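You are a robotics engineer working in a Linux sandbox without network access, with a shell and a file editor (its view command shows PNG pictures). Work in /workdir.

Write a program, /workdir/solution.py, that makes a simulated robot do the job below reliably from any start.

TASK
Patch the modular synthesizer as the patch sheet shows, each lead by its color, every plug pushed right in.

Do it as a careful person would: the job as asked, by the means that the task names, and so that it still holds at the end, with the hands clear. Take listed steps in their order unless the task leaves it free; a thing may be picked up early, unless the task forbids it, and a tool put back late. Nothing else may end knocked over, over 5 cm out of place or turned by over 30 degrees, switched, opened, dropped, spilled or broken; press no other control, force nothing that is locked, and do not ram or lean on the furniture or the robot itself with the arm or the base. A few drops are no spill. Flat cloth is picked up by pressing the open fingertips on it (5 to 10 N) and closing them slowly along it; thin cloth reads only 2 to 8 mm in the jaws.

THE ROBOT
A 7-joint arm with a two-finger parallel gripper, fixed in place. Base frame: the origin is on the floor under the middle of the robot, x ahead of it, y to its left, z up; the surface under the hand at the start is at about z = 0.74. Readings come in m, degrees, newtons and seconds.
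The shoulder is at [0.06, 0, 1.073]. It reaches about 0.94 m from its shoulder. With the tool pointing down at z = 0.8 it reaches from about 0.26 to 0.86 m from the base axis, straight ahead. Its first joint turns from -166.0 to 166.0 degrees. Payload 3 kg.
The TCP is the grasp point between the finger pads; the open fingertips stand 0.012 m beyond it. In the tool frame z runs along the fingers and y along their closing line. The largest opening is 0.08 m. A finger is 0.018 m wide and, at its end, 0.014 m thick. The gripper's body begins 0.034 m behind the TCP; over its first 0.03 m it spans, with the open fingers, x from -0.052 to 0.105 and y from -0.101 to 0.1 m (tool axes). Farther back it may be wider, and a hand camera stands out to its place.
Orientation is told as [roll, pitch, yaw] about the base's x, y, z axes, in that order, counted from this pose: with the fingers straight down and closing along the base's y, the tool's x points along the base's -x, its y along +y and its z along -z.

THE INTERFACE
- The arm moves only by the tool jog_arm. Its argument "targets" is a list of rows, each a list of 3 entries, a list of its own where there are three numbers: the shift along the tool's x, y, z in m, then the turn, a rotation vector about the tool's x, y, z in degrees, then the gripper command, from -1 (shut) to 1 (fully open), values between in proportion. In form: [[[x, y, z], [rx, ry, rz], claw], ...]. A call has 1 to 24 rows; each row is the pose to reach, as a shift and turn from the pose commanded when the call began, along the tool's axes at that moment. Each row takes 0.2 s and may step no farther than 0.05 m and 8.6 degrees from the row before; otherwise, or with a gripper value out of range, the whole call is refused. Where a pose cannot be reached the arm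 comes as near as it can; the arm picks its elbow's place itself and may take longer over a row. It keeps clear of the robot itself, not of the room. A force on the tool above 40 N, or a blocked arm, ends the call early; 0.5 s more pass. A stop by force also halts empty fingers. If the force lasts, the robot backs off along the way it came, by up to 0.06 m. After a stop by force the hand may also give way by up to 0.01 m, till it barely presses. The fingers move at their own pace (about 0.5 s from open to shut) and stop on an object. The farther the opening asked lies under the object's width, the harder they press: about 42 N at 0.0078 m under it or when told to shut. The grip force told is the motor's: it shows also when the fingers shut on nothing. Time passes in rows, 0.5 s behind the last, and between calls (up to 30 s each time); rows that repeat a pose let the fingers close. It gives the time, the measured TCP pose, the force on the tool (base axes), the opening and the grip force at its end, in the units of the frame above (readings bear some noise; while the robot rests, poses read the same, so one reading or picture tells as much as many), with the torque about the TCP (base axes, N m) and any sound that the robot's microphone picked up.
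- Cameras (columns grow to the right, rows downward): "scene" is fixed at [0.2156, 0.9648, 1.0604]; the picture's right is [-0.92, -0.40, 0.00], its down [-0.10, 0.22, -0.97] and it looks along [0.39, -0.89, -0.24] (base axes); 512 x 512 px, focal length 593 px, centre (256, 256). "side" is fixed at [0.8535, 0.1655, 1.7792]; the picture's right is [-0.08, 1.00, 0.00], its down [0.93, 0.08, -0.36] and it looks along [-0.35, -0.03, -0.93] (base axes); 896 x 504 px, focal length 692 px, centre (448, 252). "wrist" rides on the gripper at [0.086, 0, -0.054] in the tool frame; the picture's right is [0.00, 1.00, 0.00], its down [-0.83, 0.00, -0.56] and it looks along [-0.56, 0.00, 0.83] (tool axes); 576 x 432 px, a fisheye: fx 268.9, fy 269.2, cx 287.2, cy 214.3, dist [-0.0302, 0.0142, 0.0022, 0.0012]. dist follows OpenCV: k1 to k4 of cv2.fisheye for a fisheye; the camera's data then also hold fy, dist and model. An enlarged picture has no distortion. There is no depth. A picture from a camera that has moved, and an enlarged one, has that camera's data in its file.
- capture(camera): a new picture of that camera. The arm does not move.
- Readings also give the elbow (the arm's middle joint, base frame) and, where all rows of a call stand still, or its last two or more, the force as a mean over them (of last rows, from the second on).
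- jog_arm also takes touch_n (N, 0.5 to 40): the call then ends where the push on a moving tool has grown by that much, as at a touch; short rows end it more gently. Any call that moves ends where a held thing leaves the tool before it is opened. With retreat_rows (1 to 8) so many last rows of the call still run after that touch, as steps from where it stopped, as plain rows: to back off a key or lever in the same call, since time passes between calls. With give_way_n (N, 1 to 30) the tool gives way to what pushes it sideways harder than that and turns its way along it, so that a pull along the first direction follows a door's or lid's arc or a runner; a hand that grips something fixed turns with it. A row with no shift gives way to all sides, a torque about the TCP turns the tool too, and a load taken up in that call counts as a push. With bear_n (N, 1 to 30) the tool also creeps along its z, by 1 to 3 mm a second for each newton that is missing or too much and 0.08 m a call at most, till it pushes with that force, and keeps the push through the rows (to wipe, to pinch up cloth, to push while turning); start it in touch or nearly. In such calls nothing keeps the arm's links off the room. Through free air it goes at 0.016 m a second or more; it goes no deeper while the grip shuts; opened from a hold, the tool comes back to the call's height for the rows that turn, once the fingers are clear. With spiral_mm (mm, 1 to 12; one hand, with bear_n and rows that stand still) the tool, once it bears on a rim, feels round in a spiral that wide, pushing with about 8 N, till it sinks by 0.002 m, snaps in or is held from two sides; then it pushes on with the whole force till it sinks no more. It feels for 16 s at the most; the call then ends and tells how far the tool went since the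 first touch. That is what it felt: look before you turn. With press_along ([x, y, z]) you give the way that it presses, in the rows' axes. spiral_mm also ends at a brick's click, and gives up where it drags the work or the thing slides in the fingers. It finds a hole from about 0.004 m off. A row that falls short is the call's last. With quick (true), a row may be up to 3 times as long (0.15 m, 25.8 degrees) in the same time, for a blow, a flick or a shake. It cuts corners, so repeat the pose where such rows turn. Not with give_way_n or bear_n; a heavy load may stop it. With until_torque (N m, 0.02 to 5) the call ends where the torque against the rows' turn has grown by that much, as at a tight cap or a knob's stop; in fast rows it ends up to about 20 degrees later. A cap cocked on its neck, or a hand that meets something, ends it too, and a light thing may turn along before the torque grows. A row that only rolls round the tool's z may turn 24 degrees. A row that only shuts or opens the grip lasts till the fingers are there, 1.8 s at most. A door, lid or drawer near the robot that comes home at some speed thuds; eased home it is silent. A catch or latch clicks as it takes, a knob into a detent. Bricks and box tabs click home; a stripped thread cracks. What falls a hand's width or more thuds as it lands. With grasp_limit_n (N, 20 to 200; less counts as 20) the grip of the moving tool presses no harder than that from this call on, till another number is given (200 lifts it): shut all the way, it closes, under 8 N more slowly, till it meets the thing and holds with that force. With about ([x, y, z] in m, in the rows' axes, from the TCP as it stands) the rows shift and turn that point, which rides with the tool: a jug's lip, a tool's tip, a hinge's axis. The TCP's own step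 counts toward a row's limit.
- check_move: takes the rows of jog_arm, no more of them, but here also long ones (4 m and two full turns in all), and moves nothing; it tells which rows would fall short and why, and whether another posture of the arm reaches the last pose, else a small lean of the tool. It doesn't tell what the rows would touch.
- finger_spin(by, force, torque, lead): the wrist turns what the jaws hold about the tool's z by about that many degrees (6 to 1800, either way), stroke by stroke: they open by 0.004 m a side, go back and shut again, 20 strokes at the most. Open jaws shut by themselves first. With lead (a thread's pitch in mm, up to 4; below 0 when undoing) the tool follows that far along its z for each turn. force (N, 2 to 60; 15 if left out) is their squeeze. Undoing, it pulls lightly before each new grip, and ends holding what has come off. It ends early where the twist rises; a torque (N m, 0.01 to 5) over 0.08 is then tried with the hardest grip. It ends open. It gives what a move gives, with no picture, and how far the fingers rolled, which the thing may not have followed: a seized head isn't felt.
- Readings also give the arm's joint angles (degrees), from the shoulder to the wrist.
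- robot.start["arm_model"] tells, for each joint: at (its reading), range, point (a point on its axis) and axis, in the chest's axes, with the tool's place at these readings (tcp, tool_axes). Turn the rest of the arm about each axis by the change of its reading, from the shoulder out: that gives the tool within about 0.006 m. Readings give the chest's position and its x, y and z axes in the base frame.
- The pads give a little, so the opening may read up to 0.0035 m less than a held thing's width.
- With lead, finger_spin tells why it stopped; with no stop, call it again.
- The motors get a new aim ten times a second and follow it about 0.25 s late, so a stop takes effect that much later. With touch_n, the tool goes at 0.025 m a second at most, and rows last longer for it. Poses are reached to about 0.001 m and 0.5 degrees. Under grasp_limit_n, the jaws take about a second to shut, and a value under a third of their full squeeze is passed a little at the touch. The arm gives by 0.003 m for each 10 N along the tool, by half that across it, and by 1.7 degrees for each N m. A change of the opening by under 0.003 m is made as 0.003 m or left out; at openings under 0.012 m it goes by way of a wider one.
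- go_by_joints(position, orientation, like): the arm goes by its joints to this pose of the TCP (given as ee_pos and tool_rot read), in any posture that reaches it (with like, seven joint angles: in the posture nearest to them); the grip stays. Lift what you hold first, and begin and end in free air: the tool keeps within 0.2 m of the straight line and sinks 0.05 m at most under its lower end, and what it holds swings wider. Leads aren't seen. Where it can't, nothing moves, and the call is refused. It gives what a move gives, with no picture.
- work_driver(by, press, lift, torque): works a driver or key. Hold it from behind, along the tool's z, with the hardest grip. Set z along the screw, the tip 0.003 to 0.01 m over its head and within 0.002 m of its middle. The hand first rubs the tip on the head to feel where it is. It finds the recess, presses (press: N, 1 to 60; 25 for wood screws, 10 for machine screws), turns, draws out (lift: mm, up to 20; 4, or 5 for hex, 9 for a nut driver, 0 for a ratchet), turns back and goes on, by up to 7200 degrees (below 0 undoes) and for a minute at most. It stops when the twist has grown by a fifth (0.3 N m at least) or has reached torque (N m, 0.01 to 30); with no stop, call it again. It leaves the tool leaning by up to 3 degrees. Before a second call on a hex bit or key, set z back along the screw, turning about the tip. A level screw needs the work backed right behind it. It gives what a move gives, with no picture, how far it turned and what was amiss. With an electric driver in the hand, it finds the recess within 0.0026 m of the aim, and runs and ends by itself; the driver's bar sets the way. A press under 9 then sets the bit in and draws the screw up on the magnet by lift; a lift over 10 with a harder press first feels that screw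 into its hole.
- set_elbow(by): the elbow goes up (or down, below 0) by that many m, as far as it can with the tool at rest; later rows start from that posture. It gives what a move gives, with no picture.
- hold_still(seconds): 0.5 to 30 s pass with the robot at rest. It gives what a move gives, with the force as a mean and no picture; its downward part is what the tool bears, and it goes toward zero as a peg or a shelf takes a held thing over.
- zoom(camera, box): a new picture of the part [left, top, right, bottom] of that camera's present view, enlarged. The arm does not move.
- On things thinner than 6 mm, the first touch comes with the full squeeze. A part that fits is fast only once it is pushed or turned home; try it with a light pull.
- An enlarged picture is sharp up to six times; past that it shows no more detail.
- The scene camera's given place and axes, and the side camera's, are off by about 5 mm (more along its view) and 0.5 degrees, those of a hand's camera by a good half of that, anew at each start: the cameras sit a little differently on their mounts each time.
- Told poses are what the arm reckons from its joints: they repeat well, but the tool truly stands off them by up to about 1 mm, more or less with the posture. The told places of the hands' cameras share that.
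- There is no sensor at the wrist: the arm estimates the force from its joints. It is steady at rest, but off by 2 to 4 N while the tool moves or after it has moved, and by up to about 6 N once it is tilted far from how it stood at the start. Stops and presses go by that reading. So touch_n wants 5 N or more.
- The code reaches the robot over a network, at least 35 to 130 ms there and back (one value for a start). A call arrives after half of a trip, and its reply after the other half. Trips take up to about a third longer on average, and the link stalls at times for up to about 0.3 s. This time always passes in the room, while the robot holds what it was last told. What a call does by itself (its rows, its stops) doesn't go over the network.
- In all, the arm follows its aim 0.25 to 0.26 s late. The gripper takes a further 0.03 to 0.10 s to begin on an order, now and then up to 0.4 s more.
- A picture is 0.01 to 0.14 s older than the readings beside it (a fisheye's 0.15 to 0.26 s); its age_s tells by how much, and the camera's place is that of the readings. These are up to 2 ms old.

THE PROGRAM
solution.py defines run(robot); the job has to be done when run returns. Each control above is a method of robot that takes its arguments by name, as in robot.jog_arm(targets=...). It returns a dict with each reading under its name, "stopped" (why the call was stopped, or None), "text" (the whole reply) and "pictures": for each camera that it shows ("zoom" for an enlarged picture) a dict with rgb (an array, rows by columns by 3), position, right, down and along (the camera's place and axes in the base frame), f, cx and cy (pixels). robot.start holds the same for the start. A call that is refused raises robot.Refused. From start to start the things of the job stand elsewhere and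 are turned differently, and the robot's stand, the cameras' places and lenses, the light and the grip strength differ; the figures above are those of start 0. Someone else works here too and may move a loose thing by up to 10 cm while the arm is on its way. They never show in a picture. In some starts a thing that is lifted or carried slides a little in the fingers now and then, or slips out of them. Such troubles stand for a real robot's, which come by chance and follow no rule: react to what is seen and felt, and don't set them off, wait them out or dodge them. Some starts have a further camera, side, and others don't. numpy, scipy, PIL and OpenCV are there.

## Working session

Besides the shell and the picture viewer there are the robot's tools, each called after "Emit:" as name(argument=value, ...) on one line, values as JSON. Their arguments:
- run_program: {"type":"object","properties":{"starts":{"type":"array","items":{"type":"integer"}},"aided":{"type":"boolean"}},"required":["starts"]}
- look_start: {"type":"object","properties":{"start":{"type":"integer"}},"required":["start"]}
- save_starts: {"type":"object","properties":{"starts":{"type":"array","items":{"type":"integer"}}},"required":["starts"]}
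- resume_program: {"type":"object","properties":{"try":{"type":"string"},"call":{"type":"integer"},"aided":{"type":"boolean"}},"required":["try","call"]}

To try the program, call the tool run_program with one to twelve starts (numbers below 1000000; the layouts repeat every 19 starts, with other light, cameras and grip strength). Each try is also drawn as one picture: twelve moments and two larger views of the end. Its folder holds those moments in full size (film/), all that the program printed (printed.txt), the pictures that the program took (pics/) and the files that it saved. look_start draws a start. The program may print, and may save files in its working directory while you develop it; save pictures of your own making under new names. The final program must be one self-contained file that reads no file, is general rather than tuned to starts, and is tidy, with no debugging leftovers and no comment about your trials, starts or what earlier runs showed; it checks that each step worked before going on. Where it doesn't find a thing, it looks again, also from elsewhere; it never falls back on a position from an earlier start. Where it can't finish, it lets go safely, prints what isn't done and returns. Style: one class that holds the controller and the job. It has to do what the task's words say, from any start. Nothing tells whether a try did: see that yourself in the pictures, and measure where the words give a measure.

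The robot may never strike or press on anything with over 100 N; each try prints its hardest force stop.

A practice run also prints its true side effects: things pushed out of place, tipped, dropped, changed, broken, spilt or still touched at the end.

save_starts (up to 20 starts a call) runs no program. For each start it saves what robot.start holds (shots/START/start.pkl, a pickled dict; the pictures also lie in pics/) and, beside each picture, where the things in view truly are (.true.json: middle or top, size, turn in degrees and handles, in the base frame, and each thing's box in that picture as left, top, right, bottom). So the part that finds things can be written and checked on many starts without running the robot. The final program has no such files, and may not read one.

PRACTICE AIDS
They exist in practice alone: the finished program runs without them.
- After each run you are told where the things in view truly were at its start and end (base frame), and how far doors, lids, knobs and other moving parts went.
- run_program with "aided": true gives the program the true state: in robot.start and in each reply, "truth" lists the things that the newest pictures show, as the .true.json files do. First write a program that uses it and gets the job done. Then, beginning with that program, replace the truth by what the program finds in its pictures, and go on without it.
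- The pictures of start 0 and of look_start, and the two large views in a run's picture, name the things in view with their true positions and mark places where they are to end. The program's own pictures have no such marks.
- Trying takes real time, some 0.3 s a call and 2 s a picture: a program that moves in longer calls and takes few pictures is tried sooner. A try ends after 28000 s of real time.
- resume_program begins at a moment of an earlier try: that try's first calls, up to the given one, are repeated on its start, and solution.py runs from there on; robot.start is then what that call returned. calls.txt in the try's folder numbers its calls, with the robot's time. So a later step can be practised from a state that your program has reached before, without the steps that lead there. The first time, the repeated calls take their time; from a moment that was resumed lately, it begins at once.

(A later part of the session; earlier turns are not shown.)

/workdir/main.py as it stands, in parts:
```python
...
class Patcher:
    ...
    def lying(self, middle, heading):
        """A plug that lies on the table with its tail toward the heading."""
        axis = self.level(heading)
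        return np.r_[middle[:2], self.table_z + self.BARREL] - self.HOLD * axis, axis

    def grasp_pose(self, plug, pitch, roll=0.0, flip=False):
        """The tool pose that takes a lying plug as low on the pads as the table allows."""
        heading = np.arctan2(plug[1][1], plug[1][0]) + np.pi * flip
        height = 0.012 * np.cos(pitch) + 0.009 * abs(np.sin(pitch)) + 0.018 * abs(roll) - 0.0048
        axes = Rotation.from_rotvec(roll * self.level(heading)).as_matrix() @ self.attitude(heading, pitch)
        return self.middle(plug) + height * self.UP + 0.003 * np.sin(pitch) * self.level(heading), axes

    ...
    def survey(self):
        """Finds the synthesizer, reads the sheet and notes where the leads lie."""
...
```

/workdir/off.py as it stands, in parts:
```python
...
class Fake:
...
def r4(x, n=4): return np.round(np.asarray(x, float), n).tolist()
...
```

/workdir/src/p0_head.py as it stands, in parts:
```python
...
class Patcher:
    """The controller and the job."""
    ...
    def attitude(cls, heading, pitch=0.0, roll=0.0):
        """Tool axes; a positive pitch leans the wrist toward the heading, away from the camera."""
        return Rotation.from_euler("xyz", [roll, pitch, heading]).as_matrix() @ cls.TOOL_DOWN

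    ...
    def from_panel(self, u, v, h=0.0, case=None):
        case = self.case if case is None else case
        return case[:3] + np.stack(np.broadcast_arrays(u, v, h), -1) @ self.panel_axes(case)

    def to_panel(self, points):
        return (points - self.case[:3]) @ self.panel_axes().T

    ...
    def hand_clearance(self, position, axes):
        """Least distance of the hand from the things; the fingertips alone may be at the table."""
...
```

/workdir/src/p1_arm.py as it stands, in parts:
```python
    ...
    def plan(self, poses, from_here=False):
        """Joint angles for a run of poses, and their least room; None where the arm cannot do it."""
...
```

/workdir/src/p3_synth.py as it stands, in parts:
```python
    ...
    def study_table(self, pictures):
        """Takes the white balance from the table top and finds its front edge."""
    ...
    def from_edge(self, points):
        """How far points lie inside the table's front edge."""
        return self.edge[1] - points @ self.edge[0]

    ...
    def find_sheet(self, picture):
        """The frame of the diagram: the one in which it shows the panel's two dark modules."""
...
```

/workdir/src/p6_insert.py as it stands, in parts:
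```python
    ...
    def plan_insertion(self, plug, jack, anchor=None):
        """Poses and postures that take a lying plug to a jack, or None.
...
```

```bash
cd /workdir/src; cat p4_plug.py p5_hand.py
```

```text
    # ------------------------------------------------------------------ seeing plugs

    def outline(self, front, axis, eye):
        """Points on the outline of a plug's coloured body as it is seen from the eye."""
        sight = eye - front
        toward = self.unit(sight - (sight @ axis) * axis)
        side = np.cross(axis, toward)
        along, radius = self.PROFILE.T[..., None]
        lean = radius / (sight @ toward)
        middle = front + along * axis + radius * lean * toward
        angle = np.radians([20, 35, 50, 62, 118, 130, 145, 160])[:, None]
        rim = front + 0.005 * (np.cos(angle) * side + np.sin(angle) * toward * np.sign(sight @ axis))
        return np.r_[middle + radius * side, middle - radius * side, rim]

    def fit_plug(self, pictures, colour, guess, spread, side=None):
        """Fits a plug's pose to its outlines; also tells the share of the outline that agrees.

        spread is how far the guess may be off: along the axis, sideways, in the third direction,
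        and in angle toward these two.
        """
        front, axis = guess
        side = self.unit(np.cross(self.UP, axis) if side is None else side - (side @ axis) * axis)
        frame = np.array([axis, side, np.cross(axis, side)])
        views = []
        for picture in pictures:
            if colour not in picture:
                mask = self.colour_mask(picture["rgb"], colour)
                depth = ndimage.distance_transform_edt(~mask) - ndimage.distance_transform_edt(mask)
                picture[colour] = cv2.GaussianBlur((depth - 0.5 * np.sign(depth)).astype(np.float32), (0, 0), 1)
            eye = self.camera_frame(picture)[0]
            views.append((picture, eye, (front - eye) @ picture["along"] / picture["f"]))

        def pose(change):
            change = change[:5] * spread
            turned = self.unit(axis + change[3:] @ frame[1:])
            return front + change[:3] @ frame + self.HOLD * (axis - turned), turned

        def misses(change):
            gaps = []
            for picture, eye, size in views:
                pixels = self.project(picture, self.outline(*pose(change), eye))
                gaps.append((ndimage.map_coordinates(picture[colour], pixels.T[::-1], order=1, mode="nearest")
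                             - 0.5 * change[5]) * size)
            return np.concatenate(gaps)

        grain = 0.00005 + 0.7 * max(size for *_, size in views)
        change = np.zeros(6)
        for scale in (0.002, 0.0007, 1.5 * grain):
            def costs(change):
                gaps = misses(change)
                return np.r_[np.sign(gaps) * scale * np.sqrt(np.log1p((gaps / scale) ** 2)) / (0.7 * scale), change]
            change = least_squares(costs, change, method="lm", diff_step=1e-4, max_nfev=200).x
        return pose(change), float(np.mean(np.abs(misses(change)) < 0.0002 + 2 * grain))

    def top_view(self, picture, middle, half, cell=0.001):
        """A grid of points at the height of lying plugs, their colours, and which of them are in view."""
        x, y = np.mgrid[-half:half:cell, -half:half:cell]
        points = np.stack([middle[0] + x, middle[1] + y, np.full_like(x, self.table_z + self.BARREL)], -1)
        return points, self.rectify(picture, points), self.in_view(picture, points, 2)

    def at_height(self, picture, points, z):
        """Where the lines of sight to points pass that height."""
        eye = self.camera_frame(picture)[0]
        return eye + (points - eye) * (eye[2] - z) / (eye[2] - points[..., 2:])

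    def plug_spots(self, picture, colour, middle):
        """Middle and long axis of the thick patches of a colour that may be loose plugs."""
        points, rgb, seen = self.top_view(picture, middle, 0.33)
        depth = ndimage.distance_transform_edt(self.colour_mask(rgb, colour, 2) & seen)
        labels, _ = ndimage.label(depth > 3.7)
        taken = [self.from_panel(*self.JACKS[name], h) for name, held in self.seated.items() if held == colour
                 for h in (0.005, 0.015, 0.025)]
        spots = []
        for label, window in enumerate(ndimage.find_objects(labels), 1):
            inside = labels[window] == label
            core = points[window][inside]
            if not (15 < len(core) < 1500 and 4.5 < depth[window][inside].max() < 14):
                continue
            centre = core.mean(0)
            axis = np.linalg.svd(core - centre, full_matrices=False)[2][0]
            if any(np.linalg.norm(self.at_height(picture, centre, plug[2]) - plug) < 0.011 for plug in taken):
                continue
            on_panel = self.at_height(picture, centre, self.case[2] + self.BARREL)
            if self.case_distance(on_panel) < 0:
                centre = on_panel
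            if self.from_edge(centre) > -0.01 and self.to_panel(centre)[0] < 0.25:
                spots.append((centre, axis))
        return spots

    def zoom_plug(self, centre):
        return self.zoom(centre + 0.04 * np.r_[np.eye(3)[:2], -np.eye(3)[:2]])

    def plug_at(self, picture, colour, centre, axis):
        """The loose plug that fits a thick patch, whichever way it points, or None."""
        fits = [self.fit_plug([picture], colour, (centre - 0.013 * way, way), (0.005, 0.005, 0.002, 0.3, 0.08))
                for way in (axis, -axis)]
        plug, share = max(fits, key=lambda fit: fit[1])
        return plug if share > 0.65 else None

    def crowding(self, picture, plug):
        """The share of the room for the fingers beside a plug that other plugs and cables take up."""
        front, axis = plug
        along, across = np.mgrid[-11:12, -27:28] * 0.001
        side = self.unit(np.cross(self.UP, axis))
        rgb = self.rectify(picture, front + (self.HOLD + along)[..., None] * axis + across[..., None] * side)
        taken = np.any([self.colour_mask(rgb, colour, 2) for colour in self.HUES], axis=0)
        return max(taken[across > 0.0095].mean(), taken[across < -0.0095].mean())

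    def find_plugs(self, colour, count):
        """The loose plugs of a colour, each with its crowding, and a wide picture of them."""
        places = [self.from_panel(u, v, -self.CASE_HEIGHT) for u, v in (
            (-0.14, 0), (-0.07, -0.33), (-0.07, 0.33), (-0.14, -0.15), (-0.14, 0.15), (0.03, -0.42), (0.03, 0.42),
            (0.0, 0.0))]
        if colour in self.last_seen:
            places.insert(0, np.mean(self.last_seen[colour], axis=0))
        plugs = []
        for place in places:
            try:
                self.look_at(place, 0.32, self.case[3], 0.35)
            except self.Trouble:
                continue
            wide = self.capture()
            if not self.confirm_case(wide) and abs(self.to_panel(place)[1]) < 0.2:
                self.find_case()
                raise self.Trouble("the synthesizer was not where it had been")
            for centre, axis in self.plug_spots(wide, colour, place):
                if any(np.linalg.norm(self.middle(plug) - centre) < 0.011 for plug, _ in plugs):
                    continue
                picture = self.zoom_plug(centre)
                plug = self.plug_at(picture, colour, centre, axis)
                if plug and all(np.linalg.norm(self.middle(plug) - self.middle(p)) > 0.01 for p, _ in plugs):
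                    plugs.append((plug, self.crowding(picture, plug)))
            if len(plugs) >= count:
                self.last_seen[colour] = [self.middle(plug) for plug, _ in plugs]
                return plugs[:count], wide
        raise self.Trouble(f"only {len(plugs)} of {count} loose {colour} plugs were found")

    def caught_at(self, picture, colour):
        """The way out from under the case for a lead that runs up to it, or None."""
        points, rgb, seen = self.top_view(picture, self.case, 0.33, 0.0015)
        mask = self.colour_mask(rgb, colour, 2) & seen
        gap = np.minimum(self.case_distance(points), self.case_distance(self.at_height(picture, points, self.case[2])))
        labels, _ = ndimage.label(mask & (gap > 0), np.ones((3, 3)))
        touching = (np.bincount(labels.ravel())[labels] > 60) & (labels > 0) & (gap < 0.004)
        touching &= self.to_panel(points)[..., 0] < 0.12
        if not touching.any():
            return None
        u, v, _ = self.to_panel(self.at_height(picture, points[touching], self.case[2] - 0.02)).T
        beside = np.abs(v) - self.CASE_HALF[1] > np.abs(u) - self.CASE_HALF[0]
        outward = np.where(beside[:, None], np.c_[np.full(len(v), -0.4), np.sign(v)], (-1, 0))
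        return self.unit(np.r_[self.unit(outward).mean(0), 0]) @ self.panel_axes()

    def stands_in(self, picture, colour, jack):
        """How far a plug of that colour stands proud of a jack, or None if none is seen in it."""
        spot = self.from_panel(*self.JACKS[jack])
        side = np.cross(self.UP, spot - picture["position"])
        (front, _), share = self.fit_plug([picture], colour, (spot, self.UP), (0.004, 0.001, 0.0003, 0.01, 0.005), side)
        return front[2] - spot[2] if share > 0.5 else None

    # ------------------------------------------------------------------ taking and laying plugs

    def middle(self, plug):
        return plug[0] + self.HOLD * plug[1]

    def tail(self, plug):
        return plug[0] + self.TAIL * plug[1]

    def lying(self, middle, heading):
        """A plug that lies on the table with its tail toward the heading."""
        axis = self.level(heading)
        return np.r_[middle[:2], self.table_z + self.BARREL] - self.HOLD * axis, axis

    def grasp_pose(self, plug, pitch, roll=0.0, flip=False):
        """The tool pose that takes a lying plug as low on the pads as the table allows."""
        heading = np.arctan2(plug[1][1], plug[1][0]) + np.pi * flip
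        height = 0.012 * np.cos(pitch) + 0.009 * abs(np.sin(pitch)) + 0.018 * abs(roll) - 0.0048
        axes = Rotation.from_rotvec(roll * self.level(heading)).as_matrix() @ self.attitude(heading, pitch)
        return self.middle(plug) + height * self.UP + 0.003 * np.sin(pitch) * self.level(heading), axes

    def above(self, pose, height):
        return pose[0] + height * self.UP, pose[1]

    def is_free(self, poses, margin=0.003):
        return min(self.hand_clearance(*pose) for pose in poses) > margin

    def in_steps(self, poses, step=0.11, turn=0.6):
        """The poses with others between them, near enough for nearly straight moves by joints."""
        return poses[:1] + [part for pair in zip(poses, poses[1:]) for part in self.between(*pair, step, turn)]

    def take(self, colour, plug, grasp, over, joints):
        """Goes over a plug, looks at it again, and grips it; returns the plug as it lay."""
        self.set_opening(0.05)
        self.travel(over, joints)
        self.settle()
        seen, share = self.fit_plug([self.zoom_plug(self.middle(plug))], colour, plug,
                                    (0.004, 0.004, 0.0007, 0.15, 0.03))
        if share < 0.6 or np.linalg.norm(self.middle(seen) - self.middle(plug)) > 0.008:
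            raise self.Trouble("the plug was no longer where it had been")
        if abs(self.middle(seen)[2] - self.table_z - self.BARREL) < 0.0025 and abs(seen[1][2]) < 0.1:
            seen = self.lying(self.middle(seen), np.arctan2(seen[1][1], seen[1][0]))
        goal = self.grasp_pose(seen, *grasp)
        self.opening = self.GAP
        self.jog(*self.above(goal, 0.02), rest=2)
        self.jog(*goal, step=0.003, rest=1, touch_n=8)
        if np.linalg.norm(self.pose[0] - goal[0]) > 0.004:
            raise self.Trouble("something was under the fingers")
        self.set_opening(0.0)
        if not 0.008 < self.state["opening"] < 0.018:
            raise self.Trouble("the fingers did not get the plug")
        return seen

    def lay_down(self, pose):
        """Lowers the held plug to a pose, or till it touches, and lets go."""
        self.jog(*self.above(pose, 0.018))
        self.jog(*self.above(pose, 0.001), step=0.003, touch_n=7)
        self.set_opening(self.GAP)
        self.jog(self.pose[0] + 0.07 * self.UP)

    def route(self, start, end):
        """The points of a way on the table that leads round the front corners of the case."""
        gaps = self.case_distance(np.linspace(start, end, 20))
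        if gaps[0] < 0 or gaps.min() > min(0.035, gaps[0] - 0.002, gaps[-1] - 0.002):
            return [start, end]
        v = max(self.to_panel(np.array([start, end]))[:, 1], key=abs)
        return [start, self.from_panel(-0.135, np.sign(v) * 0.25, -self.CASE_HEIGHT + self.BARREL), end]

    def parking_spots(self, picture, colour, plug, other, cost):
        """Free places for a plug from which it can be taken for pushing in, the best first."""
        points, rgb, seen = self.top_view(picture, self.from_panel(-0.15, 0), 0.6, 0.002)
        taken = np.any([self.colour_mask(rgb, each, 1) for each in self.HUES if each != colour], axis=0)
        room = ndimage.distance_transform_edt(~(taken & seen & (self.case_distance(points) > 0.005))) * 0.002
        points, room = points[::4, ::4].reshape(-1, 3), room[::4, ::4].ravel()
        apart = np.linalg.norm(points - other, axis=1)
        keep = ((self.from_edge(points) > 0.018) & (self.case_distance(points) > 0.1) & (room > 0.02)
                & (self.to_panel(points)[:, 0] < -0.1) & (apart > 0.06) & (apart < self.SLACK))
        points, room = points[keep], room[keep]
        costs = (cost(points) + 3 * np.maximum(0, 0.05 - room) + 3 * np.maximum(0, 0.04 - self.from_edge(points))
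                 + 0.05 * np.linalg.norm(points - self.middle(plug), axis=1))
        spots = []
        for turn in (0.0, -0.45, 0.45, -0.9, 0.9):
            position, axes = self.grasp_pose(self.lying(np.zeros(3), self.case[3] + turn), self.TILT)
            gaps = self.hand_clearance(points * (1, 1, 0) + position, axes) if len(points) else np.zeros(0)
            total = costs + 0.03 * abs(turn) + 6 * np.maximum(0, 0.009 - gaps)
            total += 3 * np.maximum(0, 0.11 - self.to_panel(points)[:, 0] * -1 + 0.08)
            spots += [(total[k], k, turn) for k in np.flatnonzero(gaps > 0.006)]
        tried = []
        for _, k, turn in sorted(spots):
            if all(turn != t or np.linalg.norm(points[k] - p) > 0.04 for p, t in tried):
                tried.append((points[k], turn))
                yield self.lying(points[k], self.case[3] + turn)

    def plan_shift(self, plug, spot, other, outward):
        """A grasp and a way that take a plug to a spot, first pulling it outward if asked to."""
        pulls = [None] if outward is None else [
            length * Rotation.from_rotvec(turn * self.UP).apply(outward)
            for length in (0.2, 0.15, 0.1, 0.06) for turn in (0, 0.5, -0.5)]
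        pulls = [pull for pull in pulls if pull is None or np.linalg.norm(self.tail(plug) + pull - other) < self.SLACK]
        heading = np.arctan2(plug[1][1], plug[1][0])
        grasps = [(pitch, roll, flip) for roll in (0, 0.14, -0.14) for pitch in (0, 0.35, -0.3, 0.7)
                  for flip in (False, True)]
        grasps = [grasp for grasp in grasps
                  if self.is_free([self.grasp_pose(plug, *grasp), self.grasp_pose(spot, *grasp)])]
        for pull, grasp in itertools.product(pulls, grasps[:6]):
            start, end = self.grasp_pose(plug, *grasp), self.grasp_pose(spot, *grasp)
            lead_in = [start] if pull is None else [start, (start[0] + pull + 0.012 * self.UP, start[1])]
            height = max(start[0][2], end[0][2]) + 0.04
            way = [np.r_[point[:2], height] for point in self.route(lead_in[-1][0], end[0])]
            poses = self.in_steps([(point, start[1] if k < len(way) - 1 else end[1]) for k, point in enumerate(way)])
            if not self.is_free(poses + lead_in):
                continue
            course, room = self.plan([self.above(start, 0.07), *lead_in, *poses, end])
            if room > 0.08:
                return grasp, course[0], pull, poses, course[-len(poses) - 1:-1], end
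        return None

    def shift(self, colour, plug, way):
        """Carries a plug low over the table and lays it down."""
        grasp, joints, pull, poses, course, end = way
        self.take(colour, plug, grasp, self.above(self.grasp_pose(plug, *grasp), 0.07), joints)
        if pull is not None:
            self.jog(self.pose[0] + 0.012 * self.UP + 0.1 * pull)
            self.jog(self.pose[0] + 0.9 * pull, step=0.01, touch_n=22)
        self.jog(np.r_[self.pose[0][:2], poses[0][0][2]])
        self.carry(poses[1:], course[1:])
        self.lay_down(end)
```

```bash
cd /workdir/src; cat p6_insert.py p7_job.py p9_tail.py dev.py; cat ../mk.sh ../off.py
```

```text
    # ------------------------------------------------------------------ pushing plugs in

    def plan_insertion(self, plug, jack, anchor=None):
        """Poses and postures that take a lying plug to a jack, or None.

        With an anchor, the lead's other end, the way goes up and back first, so that the loop
        comes to lie behind the jacks.
        """
        grasp = self.grasp_pose(plug, self.TILT)
        if not self.is_free([grasp]) or abs(plug[1][2]) > 0.15:
            return None
        tip = (plug[0] - self.PIN * plug[1] - grasp[0]) @ grasp[1]
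        u, v = self.JACKS[jack]
        best = (0.06, None)
        for turn in (0.0, 0.3, -0.3, 0.6, -0.6):
            axes = self.attitude(self.case[3] + turn, self.TILT - np.pi / 2)
            home = (self.from_panel(u, v, -self.PIN) - axes @ tip, axes)
            if not self.is_free([home]):
                continue
            hover = self.above(home, self.PIN + 0.05)
            way = [(np.r_[grasp[0][:2], hover[0][2] + 0.02], grasp[1]), self.above(hover, 0.02)]
            if anchor is not None:
                between = (v + self.to_panel(anchor)[1]) / 2
                back = max(b for b in (0.0, 0.06, 0.09, 0.12) if b == 0 or self.is_free(
                    [(self.from_panel(b, between, 0.11), axes)], 0.05))
                way[1:1] = [(self.from_panel(u + back / 2, between, 0.23), axes),
                            (self.from_panel(u + back, between, 0.2), axes),
                            (self.from_panel(u + back, between, 0.11), axes)]
            poses = self.in_steps(way + [hover])
            course, room = self.plan([home, *poses[::-1], grasp, self.above(grasp, 0.06)])
            if room - 0.05 * abs(turn) > best[0]:
                best = (room - 0.05 * abs(turn), (course[-1], poses, course[-3:0:-1]))
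            if best[0] > 0.17:
                break
        return best[1]

    def push_in(self, jack, tip):
        """Feels for the hole with the pin's tip, given in the tool frame, and pushes the plug home."""
        axes = self.pose[1]
        hole = self.from_panel(*self.JACKS[jack])

        def tip_at():
            return self.pose[0] + self.pose[1] @ tip

        def move_tip(point, **options):
            return self.jog(self.pose[0] + point - tip_at(), axes, **options)

        for u, v in ((0, 0), (1.8, 0), (-1.8, 0), (3.6, 0), (-3.6, 0), (0.9, 1.5), (-0.9, -1.5), (-0.9, 1.5),
                     (0.9, -1.5), (5.4, 0), (-5.4, 0)):
            aim = hole + (v * axes[:, 1] - u * self.unit(axes[:, 0] * (1, 1, 0))) / 1000
            move_tip(aim + 0.004 * self.UP, step=0.015, rest=2)
            move_tip(aim + 0.003 * self.UP, rest=2)
            move_tip(aim - 0.0045 * self.UP, step=0.001, rest=2, touch_n=7)
            if tip_at()[2] < hole[2] - 0.003:
                break
            self.jog(self.pose[0] + 0.006 * self.UP)
        else:
            return False
        for force in (25, 30):
            self.jog(self.pose[0] - 0.02 * self.UP, step=0.001, rest=2, touch_n=force)
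            snapped = "heard" in self.state["text"]
            depth = hole[2] - tip_at()[2]
            self.jog(self.pose[0] + 0.00022 * max(0, self.state["wrist_force"][2] - 3) * self.UP, rest=2)
            if snapped and depth > self.PIN - 0.003:
                return True
        return depth > self.PIN - 0.001

    def insert(self, colour, plug, jack, way):
        """Takes a lying plug and pushes it into a jack."""
        joints, poses, course = way
        plug = self.take(colour, plug, (self.TILT,), self.above(self.grasp_pose(plug, self.TILT), 0.06), joints)
        if self.state["opening"] > 0.0125:
            raise self.Trouble("the fingers got more than the plug")
        position, axes = self.pose
        front, axis = (plug[0] - position) @ axes * (1, 0, 1), self.unit(plug[1] @ axes * (1, 0, 1))
        self.jog(position + 0.04 * self.UP)
        self.carry(poses, course)
        self.settle()
        if not self.confirm_case(self.capture()):
            raise self.Trouble("the jacks were not seen from above them")
        position, axes = self.pose
        held = (position + axes @ front, axes @ axis)
        picture = self.zoom(held[0] + np.outer((-0.022, 0.046), held[1]))
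        seen, share = self.fit_plug([picture], colour, held, (0.003, 0.001, 0.0001, 0.005, 0.002), axes[:, 1])
        tip = (seen[0] - self.PIN * seen[1] - position) @ axes
        self.hook(colour, jack, held, seen, share)
        if not self.push_in(jack, tip):
            self.jog(self.pose[0] + 0.05 * self.UP, step=0.005)
            raise self.Trouble("the plug did not go in")
        self.set_opening(self.GAP)
        self.seated[jack] = colour
        position, axes = self.pose
        self.jog(position - 0.04 * axes[:, 2], step=0.01)
        self.settle()
        spot = self.from_panel(*self.JACKS[jack])
        self.proud = self.stands_in(self.zoom(spot + np.outer((-0.01, 0.05), self.UP)), colour, jack)
        self.jog(self.pose[0] - 0.02 * axes[:, 2] + 0.07 * self.UP)

    def hook(self, *a):
        pass

    # ------------------------------------------------------------------ the job

    def advance(self, colour, jacks, drape):
        """One step with a lead: pushes a plug in, or lays one where that can be done from."""
        empty = [jack for jack in jacks if jack not in self.seated]
        found, picture = self.find_plugs(colour, len(empty))
        plugs = [plug for plug, _ in found]
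        empty.sort(key=lambda jack: sum(np.linalg.norm(self.from_panel(*self.JACKS[jack]) - p[0]) for p in plugs))
        first = self.from_panel(*self.JACKS[empty[0]])
        pulled = self.pulled.setdefault(colour, [])
        outward = self.caught_at(picture, colour) if len(plugs) == 2 and len(pulled) < 2 else None

        def waiting_cost(points):
            reach = np.linalg.norm((points - first)[..., :2], axis=-1)
            aside = np.abs((points - first) @ self.panel_axes()[1])
            return np.maximum(0, reach - 0.22) * 4 + np.maximum(0, 0.06 - aside) * (len(plugs) - 1) + 0.2 * reach

        if len(plugs) == 1:
            anchor = self.from_panel(*self.JACKS[next(jack for jack in jacks if jack in self.seated)], self.TAIL)
            others = [anchor]
        else:
            anchor, others = None, [self.tail(plug) for plug in plugs[::-1]]
        waits = [np.linalg.norm((self.tail(plug) - first)[:2]) < 0.235 and self.to_panel(self.middle(plug))[0] < -0.13
                 for plug in plugs]
        if outward is None:
            for k in np.argsort([abs((plug[0] - first) @ self.panel_axes()[1]) for plug in plugs]):
                plug, crowding = found[k]
                if (anchor is not None or waits[1 - k]) and crowding < 0.04 and self.to_panel(plug[0])[0] < -0.08:
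                    way = self.plan_insertion(plug, empty[0], anchor if drape else None)
                    if way:
                        return self.insert(colour, plug, empty[0], way)

        def urgency(k):
            if outward is not None:
                return np.linalg.norm(self.middle(plugs[k]) - pulled[-1]) if pulled else -found[k][1]
            ready = waits[k] and found[k][1] < 0.04 and self.is_free([self.grasp_pose(plugs[k], self.TILT)])
            return waiting_cost(self.middle(plugs[k])) - ready - 2 * (found[k][1] > 0.2) - 0.5 * found[k][1]

        for k in sorted(range(len(plugs)), key=urgency, reverse=True):
            def cost(points):
                if outward is None:
                    return waiting_cost(points)
                return np.linalg.norm(points - self.middle(plugs[k]) - 0.08 * outward, axis=-1)

            for spot in itertools.islice(self.parking_spots(picture, colour, plugs[k], others[k], cost), 8):
                if outward is None and waiting_cost(spot[0]) < 0.15 and not self.plan_insertion(spot, empty[0]):
                    continue
                way = self.plan_shift(plugs[k], spot, others[k], outward)
                if way:
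                    self.shift(colour, plugs[k], way)
                    self.last_seen[colour][k] = self.middle(spot)
                    if outward is not None:
                        pulled.append(self.middle(spot))
                    return None
        raise self.Trouble(f"no way was found to take a {colour} plug")

    def recover(self):
        """Lays down what the hand holds and lifts it clear."""
        if self.opening == 0 and self.state["opening"] > 0.005 and self.pose[0][2] > self.table_z + 0.03:
            self.put_back()
        self.set_opening(self.GAP)
        self.jog(np.r_[self.pose[0][:2], max(self.pose[0][2], self.table_z + 0.14)])

    def put_back(self):
        pass

    def survey(self):
        """Finds the synthesizer, reads the sheet and notes where the leads lie."""
        self.find_case()
        self.calibrate()
        patch = self.read_sheet()
        for v in (0.33, -0.33):
            place = self.from_panel(-0.07, v, -self.CASE_HEIGHT)
            self.look_at(place, 0.36, self.case[3], 0.3)
            picture = self.capture()
            for colour in patch:
                spots = [centre for centre, _ in self.plug_spots(picture, colour, place)
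                         if self.to_panel(centre)[0] < 0.08]
                if len(spots) >= 2:
                    self.last_seen[colour] = spots
        return patch

    def run(self):
        patch = self.survey()

        def rank(colour):
            row = min(self.JACKS[jack][0] for jack in patch[colour])
            return -row, min([abs(self.to_panel(p)[1]) for p in self.last_seen.get(colour, [])], default=1)

        order = sorted(patch, key=rank)
        for colour in order:
            for _ in range(10):
                if all(jack in self.seated for jack in patch[colour]):
                    break
                try:
                    self.advance(colour, patch[colour], colour != order[-1])
                except (self.Trouble, self.robot.Refused) as trouble:
                    print(f"{colour} lead: {trouble}")
                    self.recover()
        print(len(self.seated), "seated")


def run(robot):
    Patcher(robot).run()


# ======================= dev harness =======================
import time, pickle, traceback, json
LOG = open('log.txt', 'w')
def log(*a):
    print(*a, file=LOG); LOG.flush()
def r4(x, n=4): return np.round(np.asarray(x, float), n).tolist()
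class Proxy:
    def __init__(s, robot):
        s._r = robot; s.start = robot.start; s.Refused = robot.Refused; s.n = 0; s.truth = None; s.t = 0
    def __getattr__(s, name):
        f = getattr(s._r, name)
        def g(**kw):
            s.n += 1
            try: o = f(**kw)
            except s.Refused as e:
                log(f'   [{s.n}] {name} REFUSED {e}'); s.n -= 1; raise
            if 'truth' in o: s.truth = o['truth']
            s.t = o.get('t', s.t)
            if name in ('jog_arm', 'go_by_joints'):
                heard = [l for l in o['text'].split('\n') if l.startswith('heard')]
                log(f"   [{s.n}] {name[:3]} t{o['t']} p{o['ee_pos']} r{o['tool_rot']} F{o['wrist_force']} op{o['opening']} q{np.round(o['joint angles']).astype(int).tolist()}", (o['stopped'] or '')[:60], *heard)
            elif name in ('capture', 'zoom'):
                log(f'   [{s.n}] {name}')
            return o
        return g
def trace(name, show=lambda s, a, r: ''):
    f = getattr(Patcher, name)
    def g(s, *a, **k):
        t = time.process_time()
        try: r = f(s, *a, **k)
        except Patcher.Trouble as e:
            log(f'{name} TROUBLE {e}'); raise
        log(f'{name} {show(s, a, r)} cpu{time.process_time()-t:.1f}')
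        return r
    setattr(Patcher, name, g)
trace('guess_case', lambda s, a, r: (r4(r[0], 2), r4(r[1], 3)))
trace('fit_panel', lambda s, a, r: (r, [len(f) for _, f in a[0]], r4(s.case), r4(s.mount * 1000, 1)))
def pl(s, plug):
    a = plug[1] @ s.panel_axes().T
    return f"uvh{r4(s.to_panel(s.middle(plug)) * 1000, 1)} hd{np.degrees(np.arctan2(a[1], a[0])):.0f} tl{np.degrees(np.arcsin(a[2])):.0f}"
def true_err(s, colour, plug):
    T = [t for t in (s.robot.truth or []) if t['name'] == colour + ' patch plug']
    if not T: return ''
    c = plug[0] + 0.0115 * plug[1]; t = min(T, key=lambda t: np.linalg.norm(t['centre'] - c))
    return f"err{r4((np.array(t['centre']) - c) @ s.panel_axes().T * 1000, 1)} yaw{t.get('yaw')} tilt{t.get('tilt')}"
trace('find_plugs', lambda s, a, r: (a, [pl(s, p) + f' cr{c:.2f} ' + true_err(s, a[0], p) for p, c in r[0]]))
trace('caught_at', lambda s, a, r: None if r is None else r4(r @ s.panel_axes().T, 2))
trace('take', lambda s, a, r: (a[0], r4(a[2], 2), pl(s, r), true_err(s, a[0], r)))
trace('plan_insertion', lambda s, a, r: (pl(s, a[0]), a[1], r is not None))
trace('plan_shift', lambda s, a, r: (pl(s, a[0]), '->', pl(s, a[1]), r and (r4(r[0], 2), None if r[2] is None else r4(r[2] @ s.panel_axes().T, 2))))
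trace('push_in', lambda s, a, r: (a[0], r))
trace('stands_in', lambda s, a, r: (a[1:], r and round(r * 1000, 2)))
trace('plug_at', lambda s, a, r: r and pl(s, r))
trace('read_sheet', lambda s, a, r: r)
trace('advance', lambda s, a, r: '=' * 30)
def hook(s, colour, jack, held, seen, share):
    log('HELD', colour, jack, pl(s, held), 'seen', pl(s, seen), f'share{share:.2f}', true_err(s, colour, held))
Patcher.hook = hook
def run(robot):
    s = Patcher(Proxy(robot))
    try: s.run()
    finally: log('END', s.robot.t, 'cpu', time.process_time())
#!/bin/bash
# mk.sh            -> clean solution;  mk.sh x.py -> solution with dev harness and x.py
cd /workdir/src
cat p[0-8]_*.py | sed -e :a -e '/^\n*$/{$d;N;ba' -e '}' > ../main.py; cat p9_tail.py >> ../main.py
if [ $# -gt 0 ]; then cat ../main.py dev.py "$@" > ../solution.py; else cp ../main.py ../solution.py; fi
python3 -m py_compile ../solution.py
import pickle, sys, time, json, glob, os
import numpy as np, cv2
from main import *
class Fake:
    class Refused(Exception): pass
    def __init__(s, start): s.start = start
def r4(x, n=4): return np.round(np.asarray(x, float), n).tolist()
def loadpic(path):
    d = json.load(open(path[:-4] + '.json')); d = {k: (np.array(v) if isinstance(v, list) else v) for k, v in d.items()}
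    d['rgb'] = cv2.imread(path)[..., ::-1].copy(); return d
```

```bash
cd /workdir; cat t11.py | head -30; cat > t13.py <<'EOF'
from off import *
def load(n):
    d=pickle.load(open(f'runs/010_start{n}/survey.pkl','rb'))
    s=Patcher(Fake(d['start'])); s.case=np.array(d['case']); s.mount=np.array(d['mount']); s.table_z=s.case[2]-s.CASE_HEIGHT
    s.study_table(d['wide']); 
    s.sheet=s.find_sheet(d['sheetz']) if 'sheetz' in d else None
    return s,d
if __name__=='__main__':
    s,d=load(7)
    print(s.case, s.edge, s.sheet and s.to_panel(s.sheet[0]))
    plug=s.lying(s.from_panel(-0.193,-0.175),s.case[3])
    grasp=s.grasp_pose(plug,s.TILT)
    print('grasp',grasp[0],s.hand_clearance(*grasp))
    tip=(plug[0]-s.PIN*plug[1]-grasp[0])@grasp[1]; print('tip',tip)
    for jack in s.JACKS:
        u,v=s.JACKS[jack]
        axes=s.attitude(s.case[3],s.TILT-np.pi/2)
        home=(s.from_panel(u,v,-s.PIN)-axes@tip,axes)
        t=time.time(); c,room=s.plan([home])
        print(jack,r4(home[0]),round(s.hand_clearance(*home),4),round(room,2),c and np.degrees(c[0]).round(), round(time.time()-t,2))
EOF
python3 t13.py
```

```text
from off import *
import re
for f in sorted(glob.glob('runs/010_start*/survey.pkl')):
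    d=pickle.load(open(f,'rb')); s=Patcher(Fake(d['start'])); s.case=d['case']; s.mount=d['mount']; s.study_table(d['wide'])
    k=int(re.search(r'start(\d+)',f)[1]); tr={}
    for g in glob.glob(f'shots/{k}/pics/*.true.json'):
        for t in json.load(open(g))['things']:
            if 'plug' in t['name']: tr[tuple(t['centre'])]=t
    t0=time.time(); out=[]
    for pic,v,cols in zip(d['side'],(0.33,-0.33),(('green','blue'),('yellow','red','purple'))):
        for c in s.HUES:
            sp=s.plug_spots(pic,c,s.from_panel(-0.06,v),0.3)
            o=[]
            for centre,axis in sp:
                t=min(tr.values(),key=lambda t:np.linalg.norm(t['centre']-centre)); e=np.linalg.norm(t['centre']-centre)
                o.append(f'{e*1000:.0f}' if t['name'].startswith(c) and e<0.02 else f'X{r4(s.to_panel(centre)[:2],2)}')
            if o or c in cols: out.append(c[0]+':'+','.join(o))
    print(k,' '.join(out),round(time.time()-t0,1))
[0.77987202 0.01639423 0.78644179 0.01244387] (array([-0.99999701, -0.0024442 ,  0.        ]), np.float64(-0.47992476497186265)) [0.25224774 0.08443893 0.13162725]
grasp [ 0.59118574 -0.16096743  0.75549103] 0.009685281374238519
tip [1.63144228e-02 1.51740915e-17 3.05261977e-02]
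SEQUENCER PITCH [0.7677, 0.1873, 0.8056] 0.0013 0.47 [ 57.  64. -40.  89. 116.   5. -67.] 0.04
SEQUENCER CLOCK [0.7277, 0.1868, 0.8056] 0.0013 0.54 [ 63.  62. -44.  97. 129.   7. -78.] 0.04
SEQUENCER GATE [0.7282, 0.1488, 0.8056] 0.0013 0.53 [ 61.  60. -45. 100. 134.  10. -85.] 0.04
OSCILLATOR PITCH [0.7686, 0.1113, 0.8056] 0.0013 0.57 [ 53.  62. -43.  94. 127.  11. -83.] 0.04
OSCILLATOR RAMP [0.7691, 0.0733, 0.8056] 0.0013 0.61 [ 49.  60. -43.  96. 129.  14. -88.] 0.04
OSCILLATOR PULSE [0.7291, 0.0728, 0.8056] 0.0013 0.46 [ 54.  57. -45. 104. 138.  16. -97.] 0.04
ENVELOPE GATE [0.7296, 0.0348, 0.8056] 0.0013 0.45 [  50.   55.  -44.  105.  138.   18. -102.] 0.04
ENVELOPE OUT [0.7301, -0.0032, 0.8056] 0.0013 0.47 [  45.   53.  -43.  106.  137.   20. -106.] 0.04
FILTER IN [0.7705, -0.0407, 0.8056] 0.0013 0.6 [  29.   52.  -31.   96.  130.   15. -108.] 0.04
FILTER CUTOFF [0.7305, -0.0412, 0.8056] 0.0013 0.49 [  39.   51.  -41.  106.  136.   22. -109.] 0.04
FILTER OUT [0.771, -0.0787, 0.8056] 0.0013 0.65 [  27.   53.  -33.   97.  127.   19. -107.] 0.04
AMPLIFIER IN [0.7715, -0.1167, 0.8056] 0.0013 0.7 [  19.   51.  -28.   96.  124.   19. -110.] 0.04
AMPLIFIER LEVEL [0.7315, -0.1172, 0.8056] 0.0013 0.58 [  25.   48.  -34.  105.  131.   23. -115.] 0.04
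AMPLIFIER OUT [0.732, -0.1552, 0.8056] 0.0013 0.64 [  22.   49.  -36.  104.  127.   26. -113.] 0.04
```

```bash
cd /workdir; sed -i 's/if not self.is_free(\[home\]):/if not self.is_free([home], 0.0):/' src/p6_insert.py; sed -i 's/total += 3 \* np.maximum(0, 0.11 - self.to_panel(points)\[:, 0\] \* -1 + 0.08)/total += 3 * np.maximum(0, self.to_panel(points)[:, 0] + 0.19)/' src/p5_hand.py; ./mk.sh x0.py; cat > t14.py <<'EOF'
from t13 import *
for n in (0,2,3,4,5,7,9,11,12,14,16):
    s,d=load(n)
    out=[]
    t=time.time()
    for jack in ("SEQUENCER PITCH","SEQUENCER GATE","OSCILLATOR PITCH","ENVELOPE GATE","FILTER IN","AMPLIFIER IN","AMPLIFIER LEVEL"):
        v=s.JACKS[jack][1]
        plug=s.lying(s.from_panel(-0.19,v),s.case[3])
        a=s.plan_insertion(plug,jack); b=s.plan_insertion(plug,jack,s.from_panel(0,v*0.5,0.037))
        out.append(f'{int(a is not None)}{int(b is not None)}')
    print(n,r4(s.case,2),round(np.hypot(*s.case[:2]),2),round(s.from_edge(s.from_panel(-0.19,0)),3),out,round(time.time()-t,1))
EOF
python3 t14.py
```

```text
0 [0.59, 0.16, 0.79, 0.08] 0.61 0.068 ['11', '11', '11', '11', '11', '11', '11'] 1.1
2 [0.49, 0.45, 0.79, 0.68] 0.66 0.044 ['11', '11', '11', '11', '11', '11', '11'] 1.1
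3 [0.41, 0.38, 0.79, 0.96] 0.56 0.043 ['11', '11', '11', '11', '11', '11', '11'] 1.1
4 [0.54, 0.18, 0.79, -0.3] 0.57 0.079 ['11', '11', '11', '11', '11', '11', '11'] 1.4
5 [0.28, 0.42, 0.79, 1.0] 0.5 0.027 ['11', '11', '11', '11', '11', '11', '11'] 1.5
7 [0.78, 0.02, 0.79, 0.01] 0.78 0.11 ['11', '11', '11', '11', '11', '11', '11'] 1.3
9 [0.41, 0.41, 0.79, 0.5] 0.58 0.071 ['11', '11', '11', '11', '11', '11', '11'] 1.1
11 [0.48, 0.55, 0.79, 0.65] 0.73 0.105 ['11', '11', '11', '11', '11', '11', '11'] 1.2
12 [0.42, 0.42, 0.79, 0.66] 0.59 0.026 ['11', '11', '11', '11', '11', '11', '11'] 1.1
14 [0.27, 0.42, 0.79, 0.78] 0.5 0.024 ['11', '11', '11', '11', '11', '11', '11'] 1.7
16 [0.4, 0.36, 0.79, 0.44] 0.54 0.032 ['11', '11', '11', '11', '11', '11', '11'] 1.8
```

Emit:
run_program(starts=[7,0], aided=true)

```text
start 7: the program ran to its end; ended at 824 s after 680 calls; force stops 0; side effects: none; picture: runs/012_start7/film.png
truly, at the start (base frame, m): yellow patch lead middle [0.671, -0.224, 0.743]; yellow patch plug middle [0.563, -0.22, 0.746], turned -82.0 degrees; yellow patch plug middle [0.568, -0.257, 0.746], turned -82.0 degrees; green patch lead middle [0.722, 0.382, 0.743]; green patch plug middle [0.616, 0.401, 0.746], turned -90.0 degrees; green patch plug middle [0.616, 0.363, 0.746], turned -90.0 degrees; red patch lead middle [0.67, -0.292, 0.743]; red patch plug middle [0.562, -0.296, 0.746], turned -78.0 degrees; red patch plug middle [0.57, -0.333, 0.746], turned -78.0 degrees; blue patch lead middle [0.668, 0.278, 0.743]; blue patch plug middle [0.568, 0.235, 0.746], turned -57.0 degrees; blue patch plug middle [0.588, 0.203, 0.746], turned -57.0 degrees; purple patch lead middle [0.785, -0.372, 0.743]; purple patch plug middle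 [0.68, -0.398, 0.746], turned -66.0 degrees; purple patch plug middle [0.696, -0.433, 0.746], turned -66.0 degrees
truly, at the end (base frame, m): yellow patch lead middle [0.652, -0.055, 0.754]; yellow patch plug middle [0.552, -0.026, 0.746], turned -102.0 degrees; yellow patch plug middle [0.568, 0.005, 0.746], turned -123.0 degrees; green patch lead middle [0.791, 0.09, 0.82]; green patch plug middle [0.738, 0.149, 0.798], turned -90.0 degrees; green patch plug middle [0.739, 0.035, 0.798], turned 34.0 degrees; red patch lead middle [0.651, -0.063, 0.754]; red patch plug middle [0.581, 0.017, 0.746], turned 41.0 degrees; red patch plug middle [0.565, -0.01, 0.746], turned 66.0 degrees; blue patch lead middle [0.614, 0.092, 0.744]; blue patch plug middle [0.534, 0.016, 0.746], turned -50.0 degrees; blue patch plug middle [0.509, 0.126, 0.746], turned -105.0 degrees; purple patch lead middle [0.759, -0.064, 0.81]; purple patch plug middle [0.742, -0.117, 0.798], turned -88.0 degrees; purple patch plug middle [0.682, -0.123, 0.757], turned -93.0 degrees; modular synthesizer middle [0.78, 0.016, 0.77], turned -89.0 degrees
blue lead: the synthesizer was not where it had been
blue lead: the synthesizer was not where it had been
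blue lead: the synthesizer was not where it had been
blue lead: the synthesizer was not where it had been
blue lead: the synthesizer was not where it had been
blue lead: the synthesizer was not where it had been
blue lead: the synthesizer was not where it had been
blue lead: the synthesizer was not where it had been
yellow lead: the synthesizer was not where it had been
yellow lead: the synthesizer was not where it had been
yellow lead: the synthesizer was not where it had been
yellow lead: the synthesizer was not where it had been
yellow lead: the synthesizer was not where it had been
yellow lead: the synthesizer was not where it had been
yellow lead: the synthesizer was not where it had been
yellow lead: the synthesizer was not where it had been
red lead: the synthesizer was not where it had been
red lead: the synthesizer was not where it had been
red lead: the synthesizer was not where it had been
red lead: the synthesizer was not where it had been
red lead: the synthesizer was not where it had been
red lead: the synthesizer was not where it had been
red lead: the synthesizer was not where it had been
purple lead: no way was found to take a purple plug
purple lead: no way was found to take a purple plug
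purple lead: no way was found to take a purple plug
purple lead: no way was found to take a purple plug
purple lead: no way was found to take a purple plug
purple lead: no way was found to take a purple plug
purple lead: no way was found to take a purple plug
3 seated

start 0: the program ran to its end; ended at 1771 s after 1376 calls; force stops 1, the hardest at 40 N; side effects: none; picture: runs/012_start0/film.png
truly, at the start (base frame, m): yellow patch lead middle [0.513, 0.003, 0.743]; yellow patch plug middle [0.415, -0.041, 0.746], turned -56.0 degrees; yellow patch plug middle [0.436, -0.072, 0.746], turned -56.0 degrees; green patch lead middle [0.605, 0.535, 0.743]; green patch plug middle [0.498, 0.52, 0.746], turned -72.0 degrees; green patch plug middle [0.51, 0.484, 0.746], turned -72.0 degrees; red patch lead middle [0.657, -0.258, 0.743]; red patch plug middle [0.563, -0.205, 0.746], turned -109.0 degrees; red patch plug middle [0.55, -0.24, 0.746], turned -109.0 degrees; blue patch lead middle [0.521, 0.394, 0.743]; blue patch plug middle [0.415, 0.375, 0.746], turned -70.0 degrees; blue patch plug middle [0.428, 0.34, 0.746], turned -70.0 degrees; purple patch lead middle [0.529, -0.263, 0.743]; purple patch plug middle [0.42, -0.254, 0.746], turned -60.0 degrees; purple patch plug middle [0.439, -0.287, 0.746], turned -60.0 degrees; modular synthesizer middle [0.587, 0.159, 0.77], turned -85.0 degrees
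truly, at the end (base frame, m): yellow patch lead middle [0.332, -0.262, 0.659]; yellow patch plug middle [0.333, -0.264, 0.484], turned -24.0 degrees; yellow patch plug middle [0.365, -0.32, 0.746], turned -44.0 degrees; green patch lead middle [0.592, 0.241, 0.83]; green patch plug middle [0.545, 0.176, 0.798], turned -135.0 degrees; green patch plug middle [0.536, 0.289, 0.798], turned -87.0 degrees; red patch lead middle [0.438, -0.145, 0.745]; red patch plug middle [0.32, -0.168, 0.746], turned 91.0 degrees; red patch plug middle [0.358, -0.063, 0.746], turned 59.0 degrees; blue patch lead middle [0.328, 0.32, 0.68]; blue patch plug middle [0.315, 0.325, 0.516], turned 3.0 degrees; blue patch plug middle [0.367, 0.306, 0.751], turned -75.0 degrees; purple patch lead middle [0.519, 0.02, 0.786]; purple patch plug middle [0.556, 0.024, 0.798], turned -71.0 degrees; purple patch plug middle [0.466, 0.127, 0.748], turned 18.0 degrees; modular synthesizer middle [0.586, 0.16, 0.77], turned -86.0 degrees
yellow lead: it found no way there; nothing moved
yellow lead: there was no clear way for the arm
yellow lead: the plug was no longer where it had been
yellow lead: no way was found to take a yellow plug
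yellow lead: no way was found to take a yellow plug
blue lead: only 1 of 2 loose blue plugs were found
blue lead: only 1 of 2 loose blue plugs were found
blue lead: only 1 of 2 loose blue plugs were found
blue lead: only 1 of 2 loose blue plugs were found
blue lead: only 1 of 2 loose blue plugs were found
blue lead: only 1 of 2 loose blue plugs were found
blue lead: only 1 of 2 loose blue plugs were found
blue lead: only 1 of 2 loose blue plugs were found
red lead: there was no clear way for the arm
red lead: there was no clear way for the arm
red lead: there was no clear way for the arm
red lead: there was no clear way for the arm
red lead: there was no clear way for the arm
red lead: there was no clear way for the arm
red lead: there was no clear way for the arm
red lead: there was no clear way for the arm
purple lead: the plug was no longer where it had been
purple lead: something was under the fingers
purple lead: something was under the fingers
purple lead: something was under the fingers
purple lead: no way was found to take a purple plug
purple lead: something was under the fingers
3 seated
```

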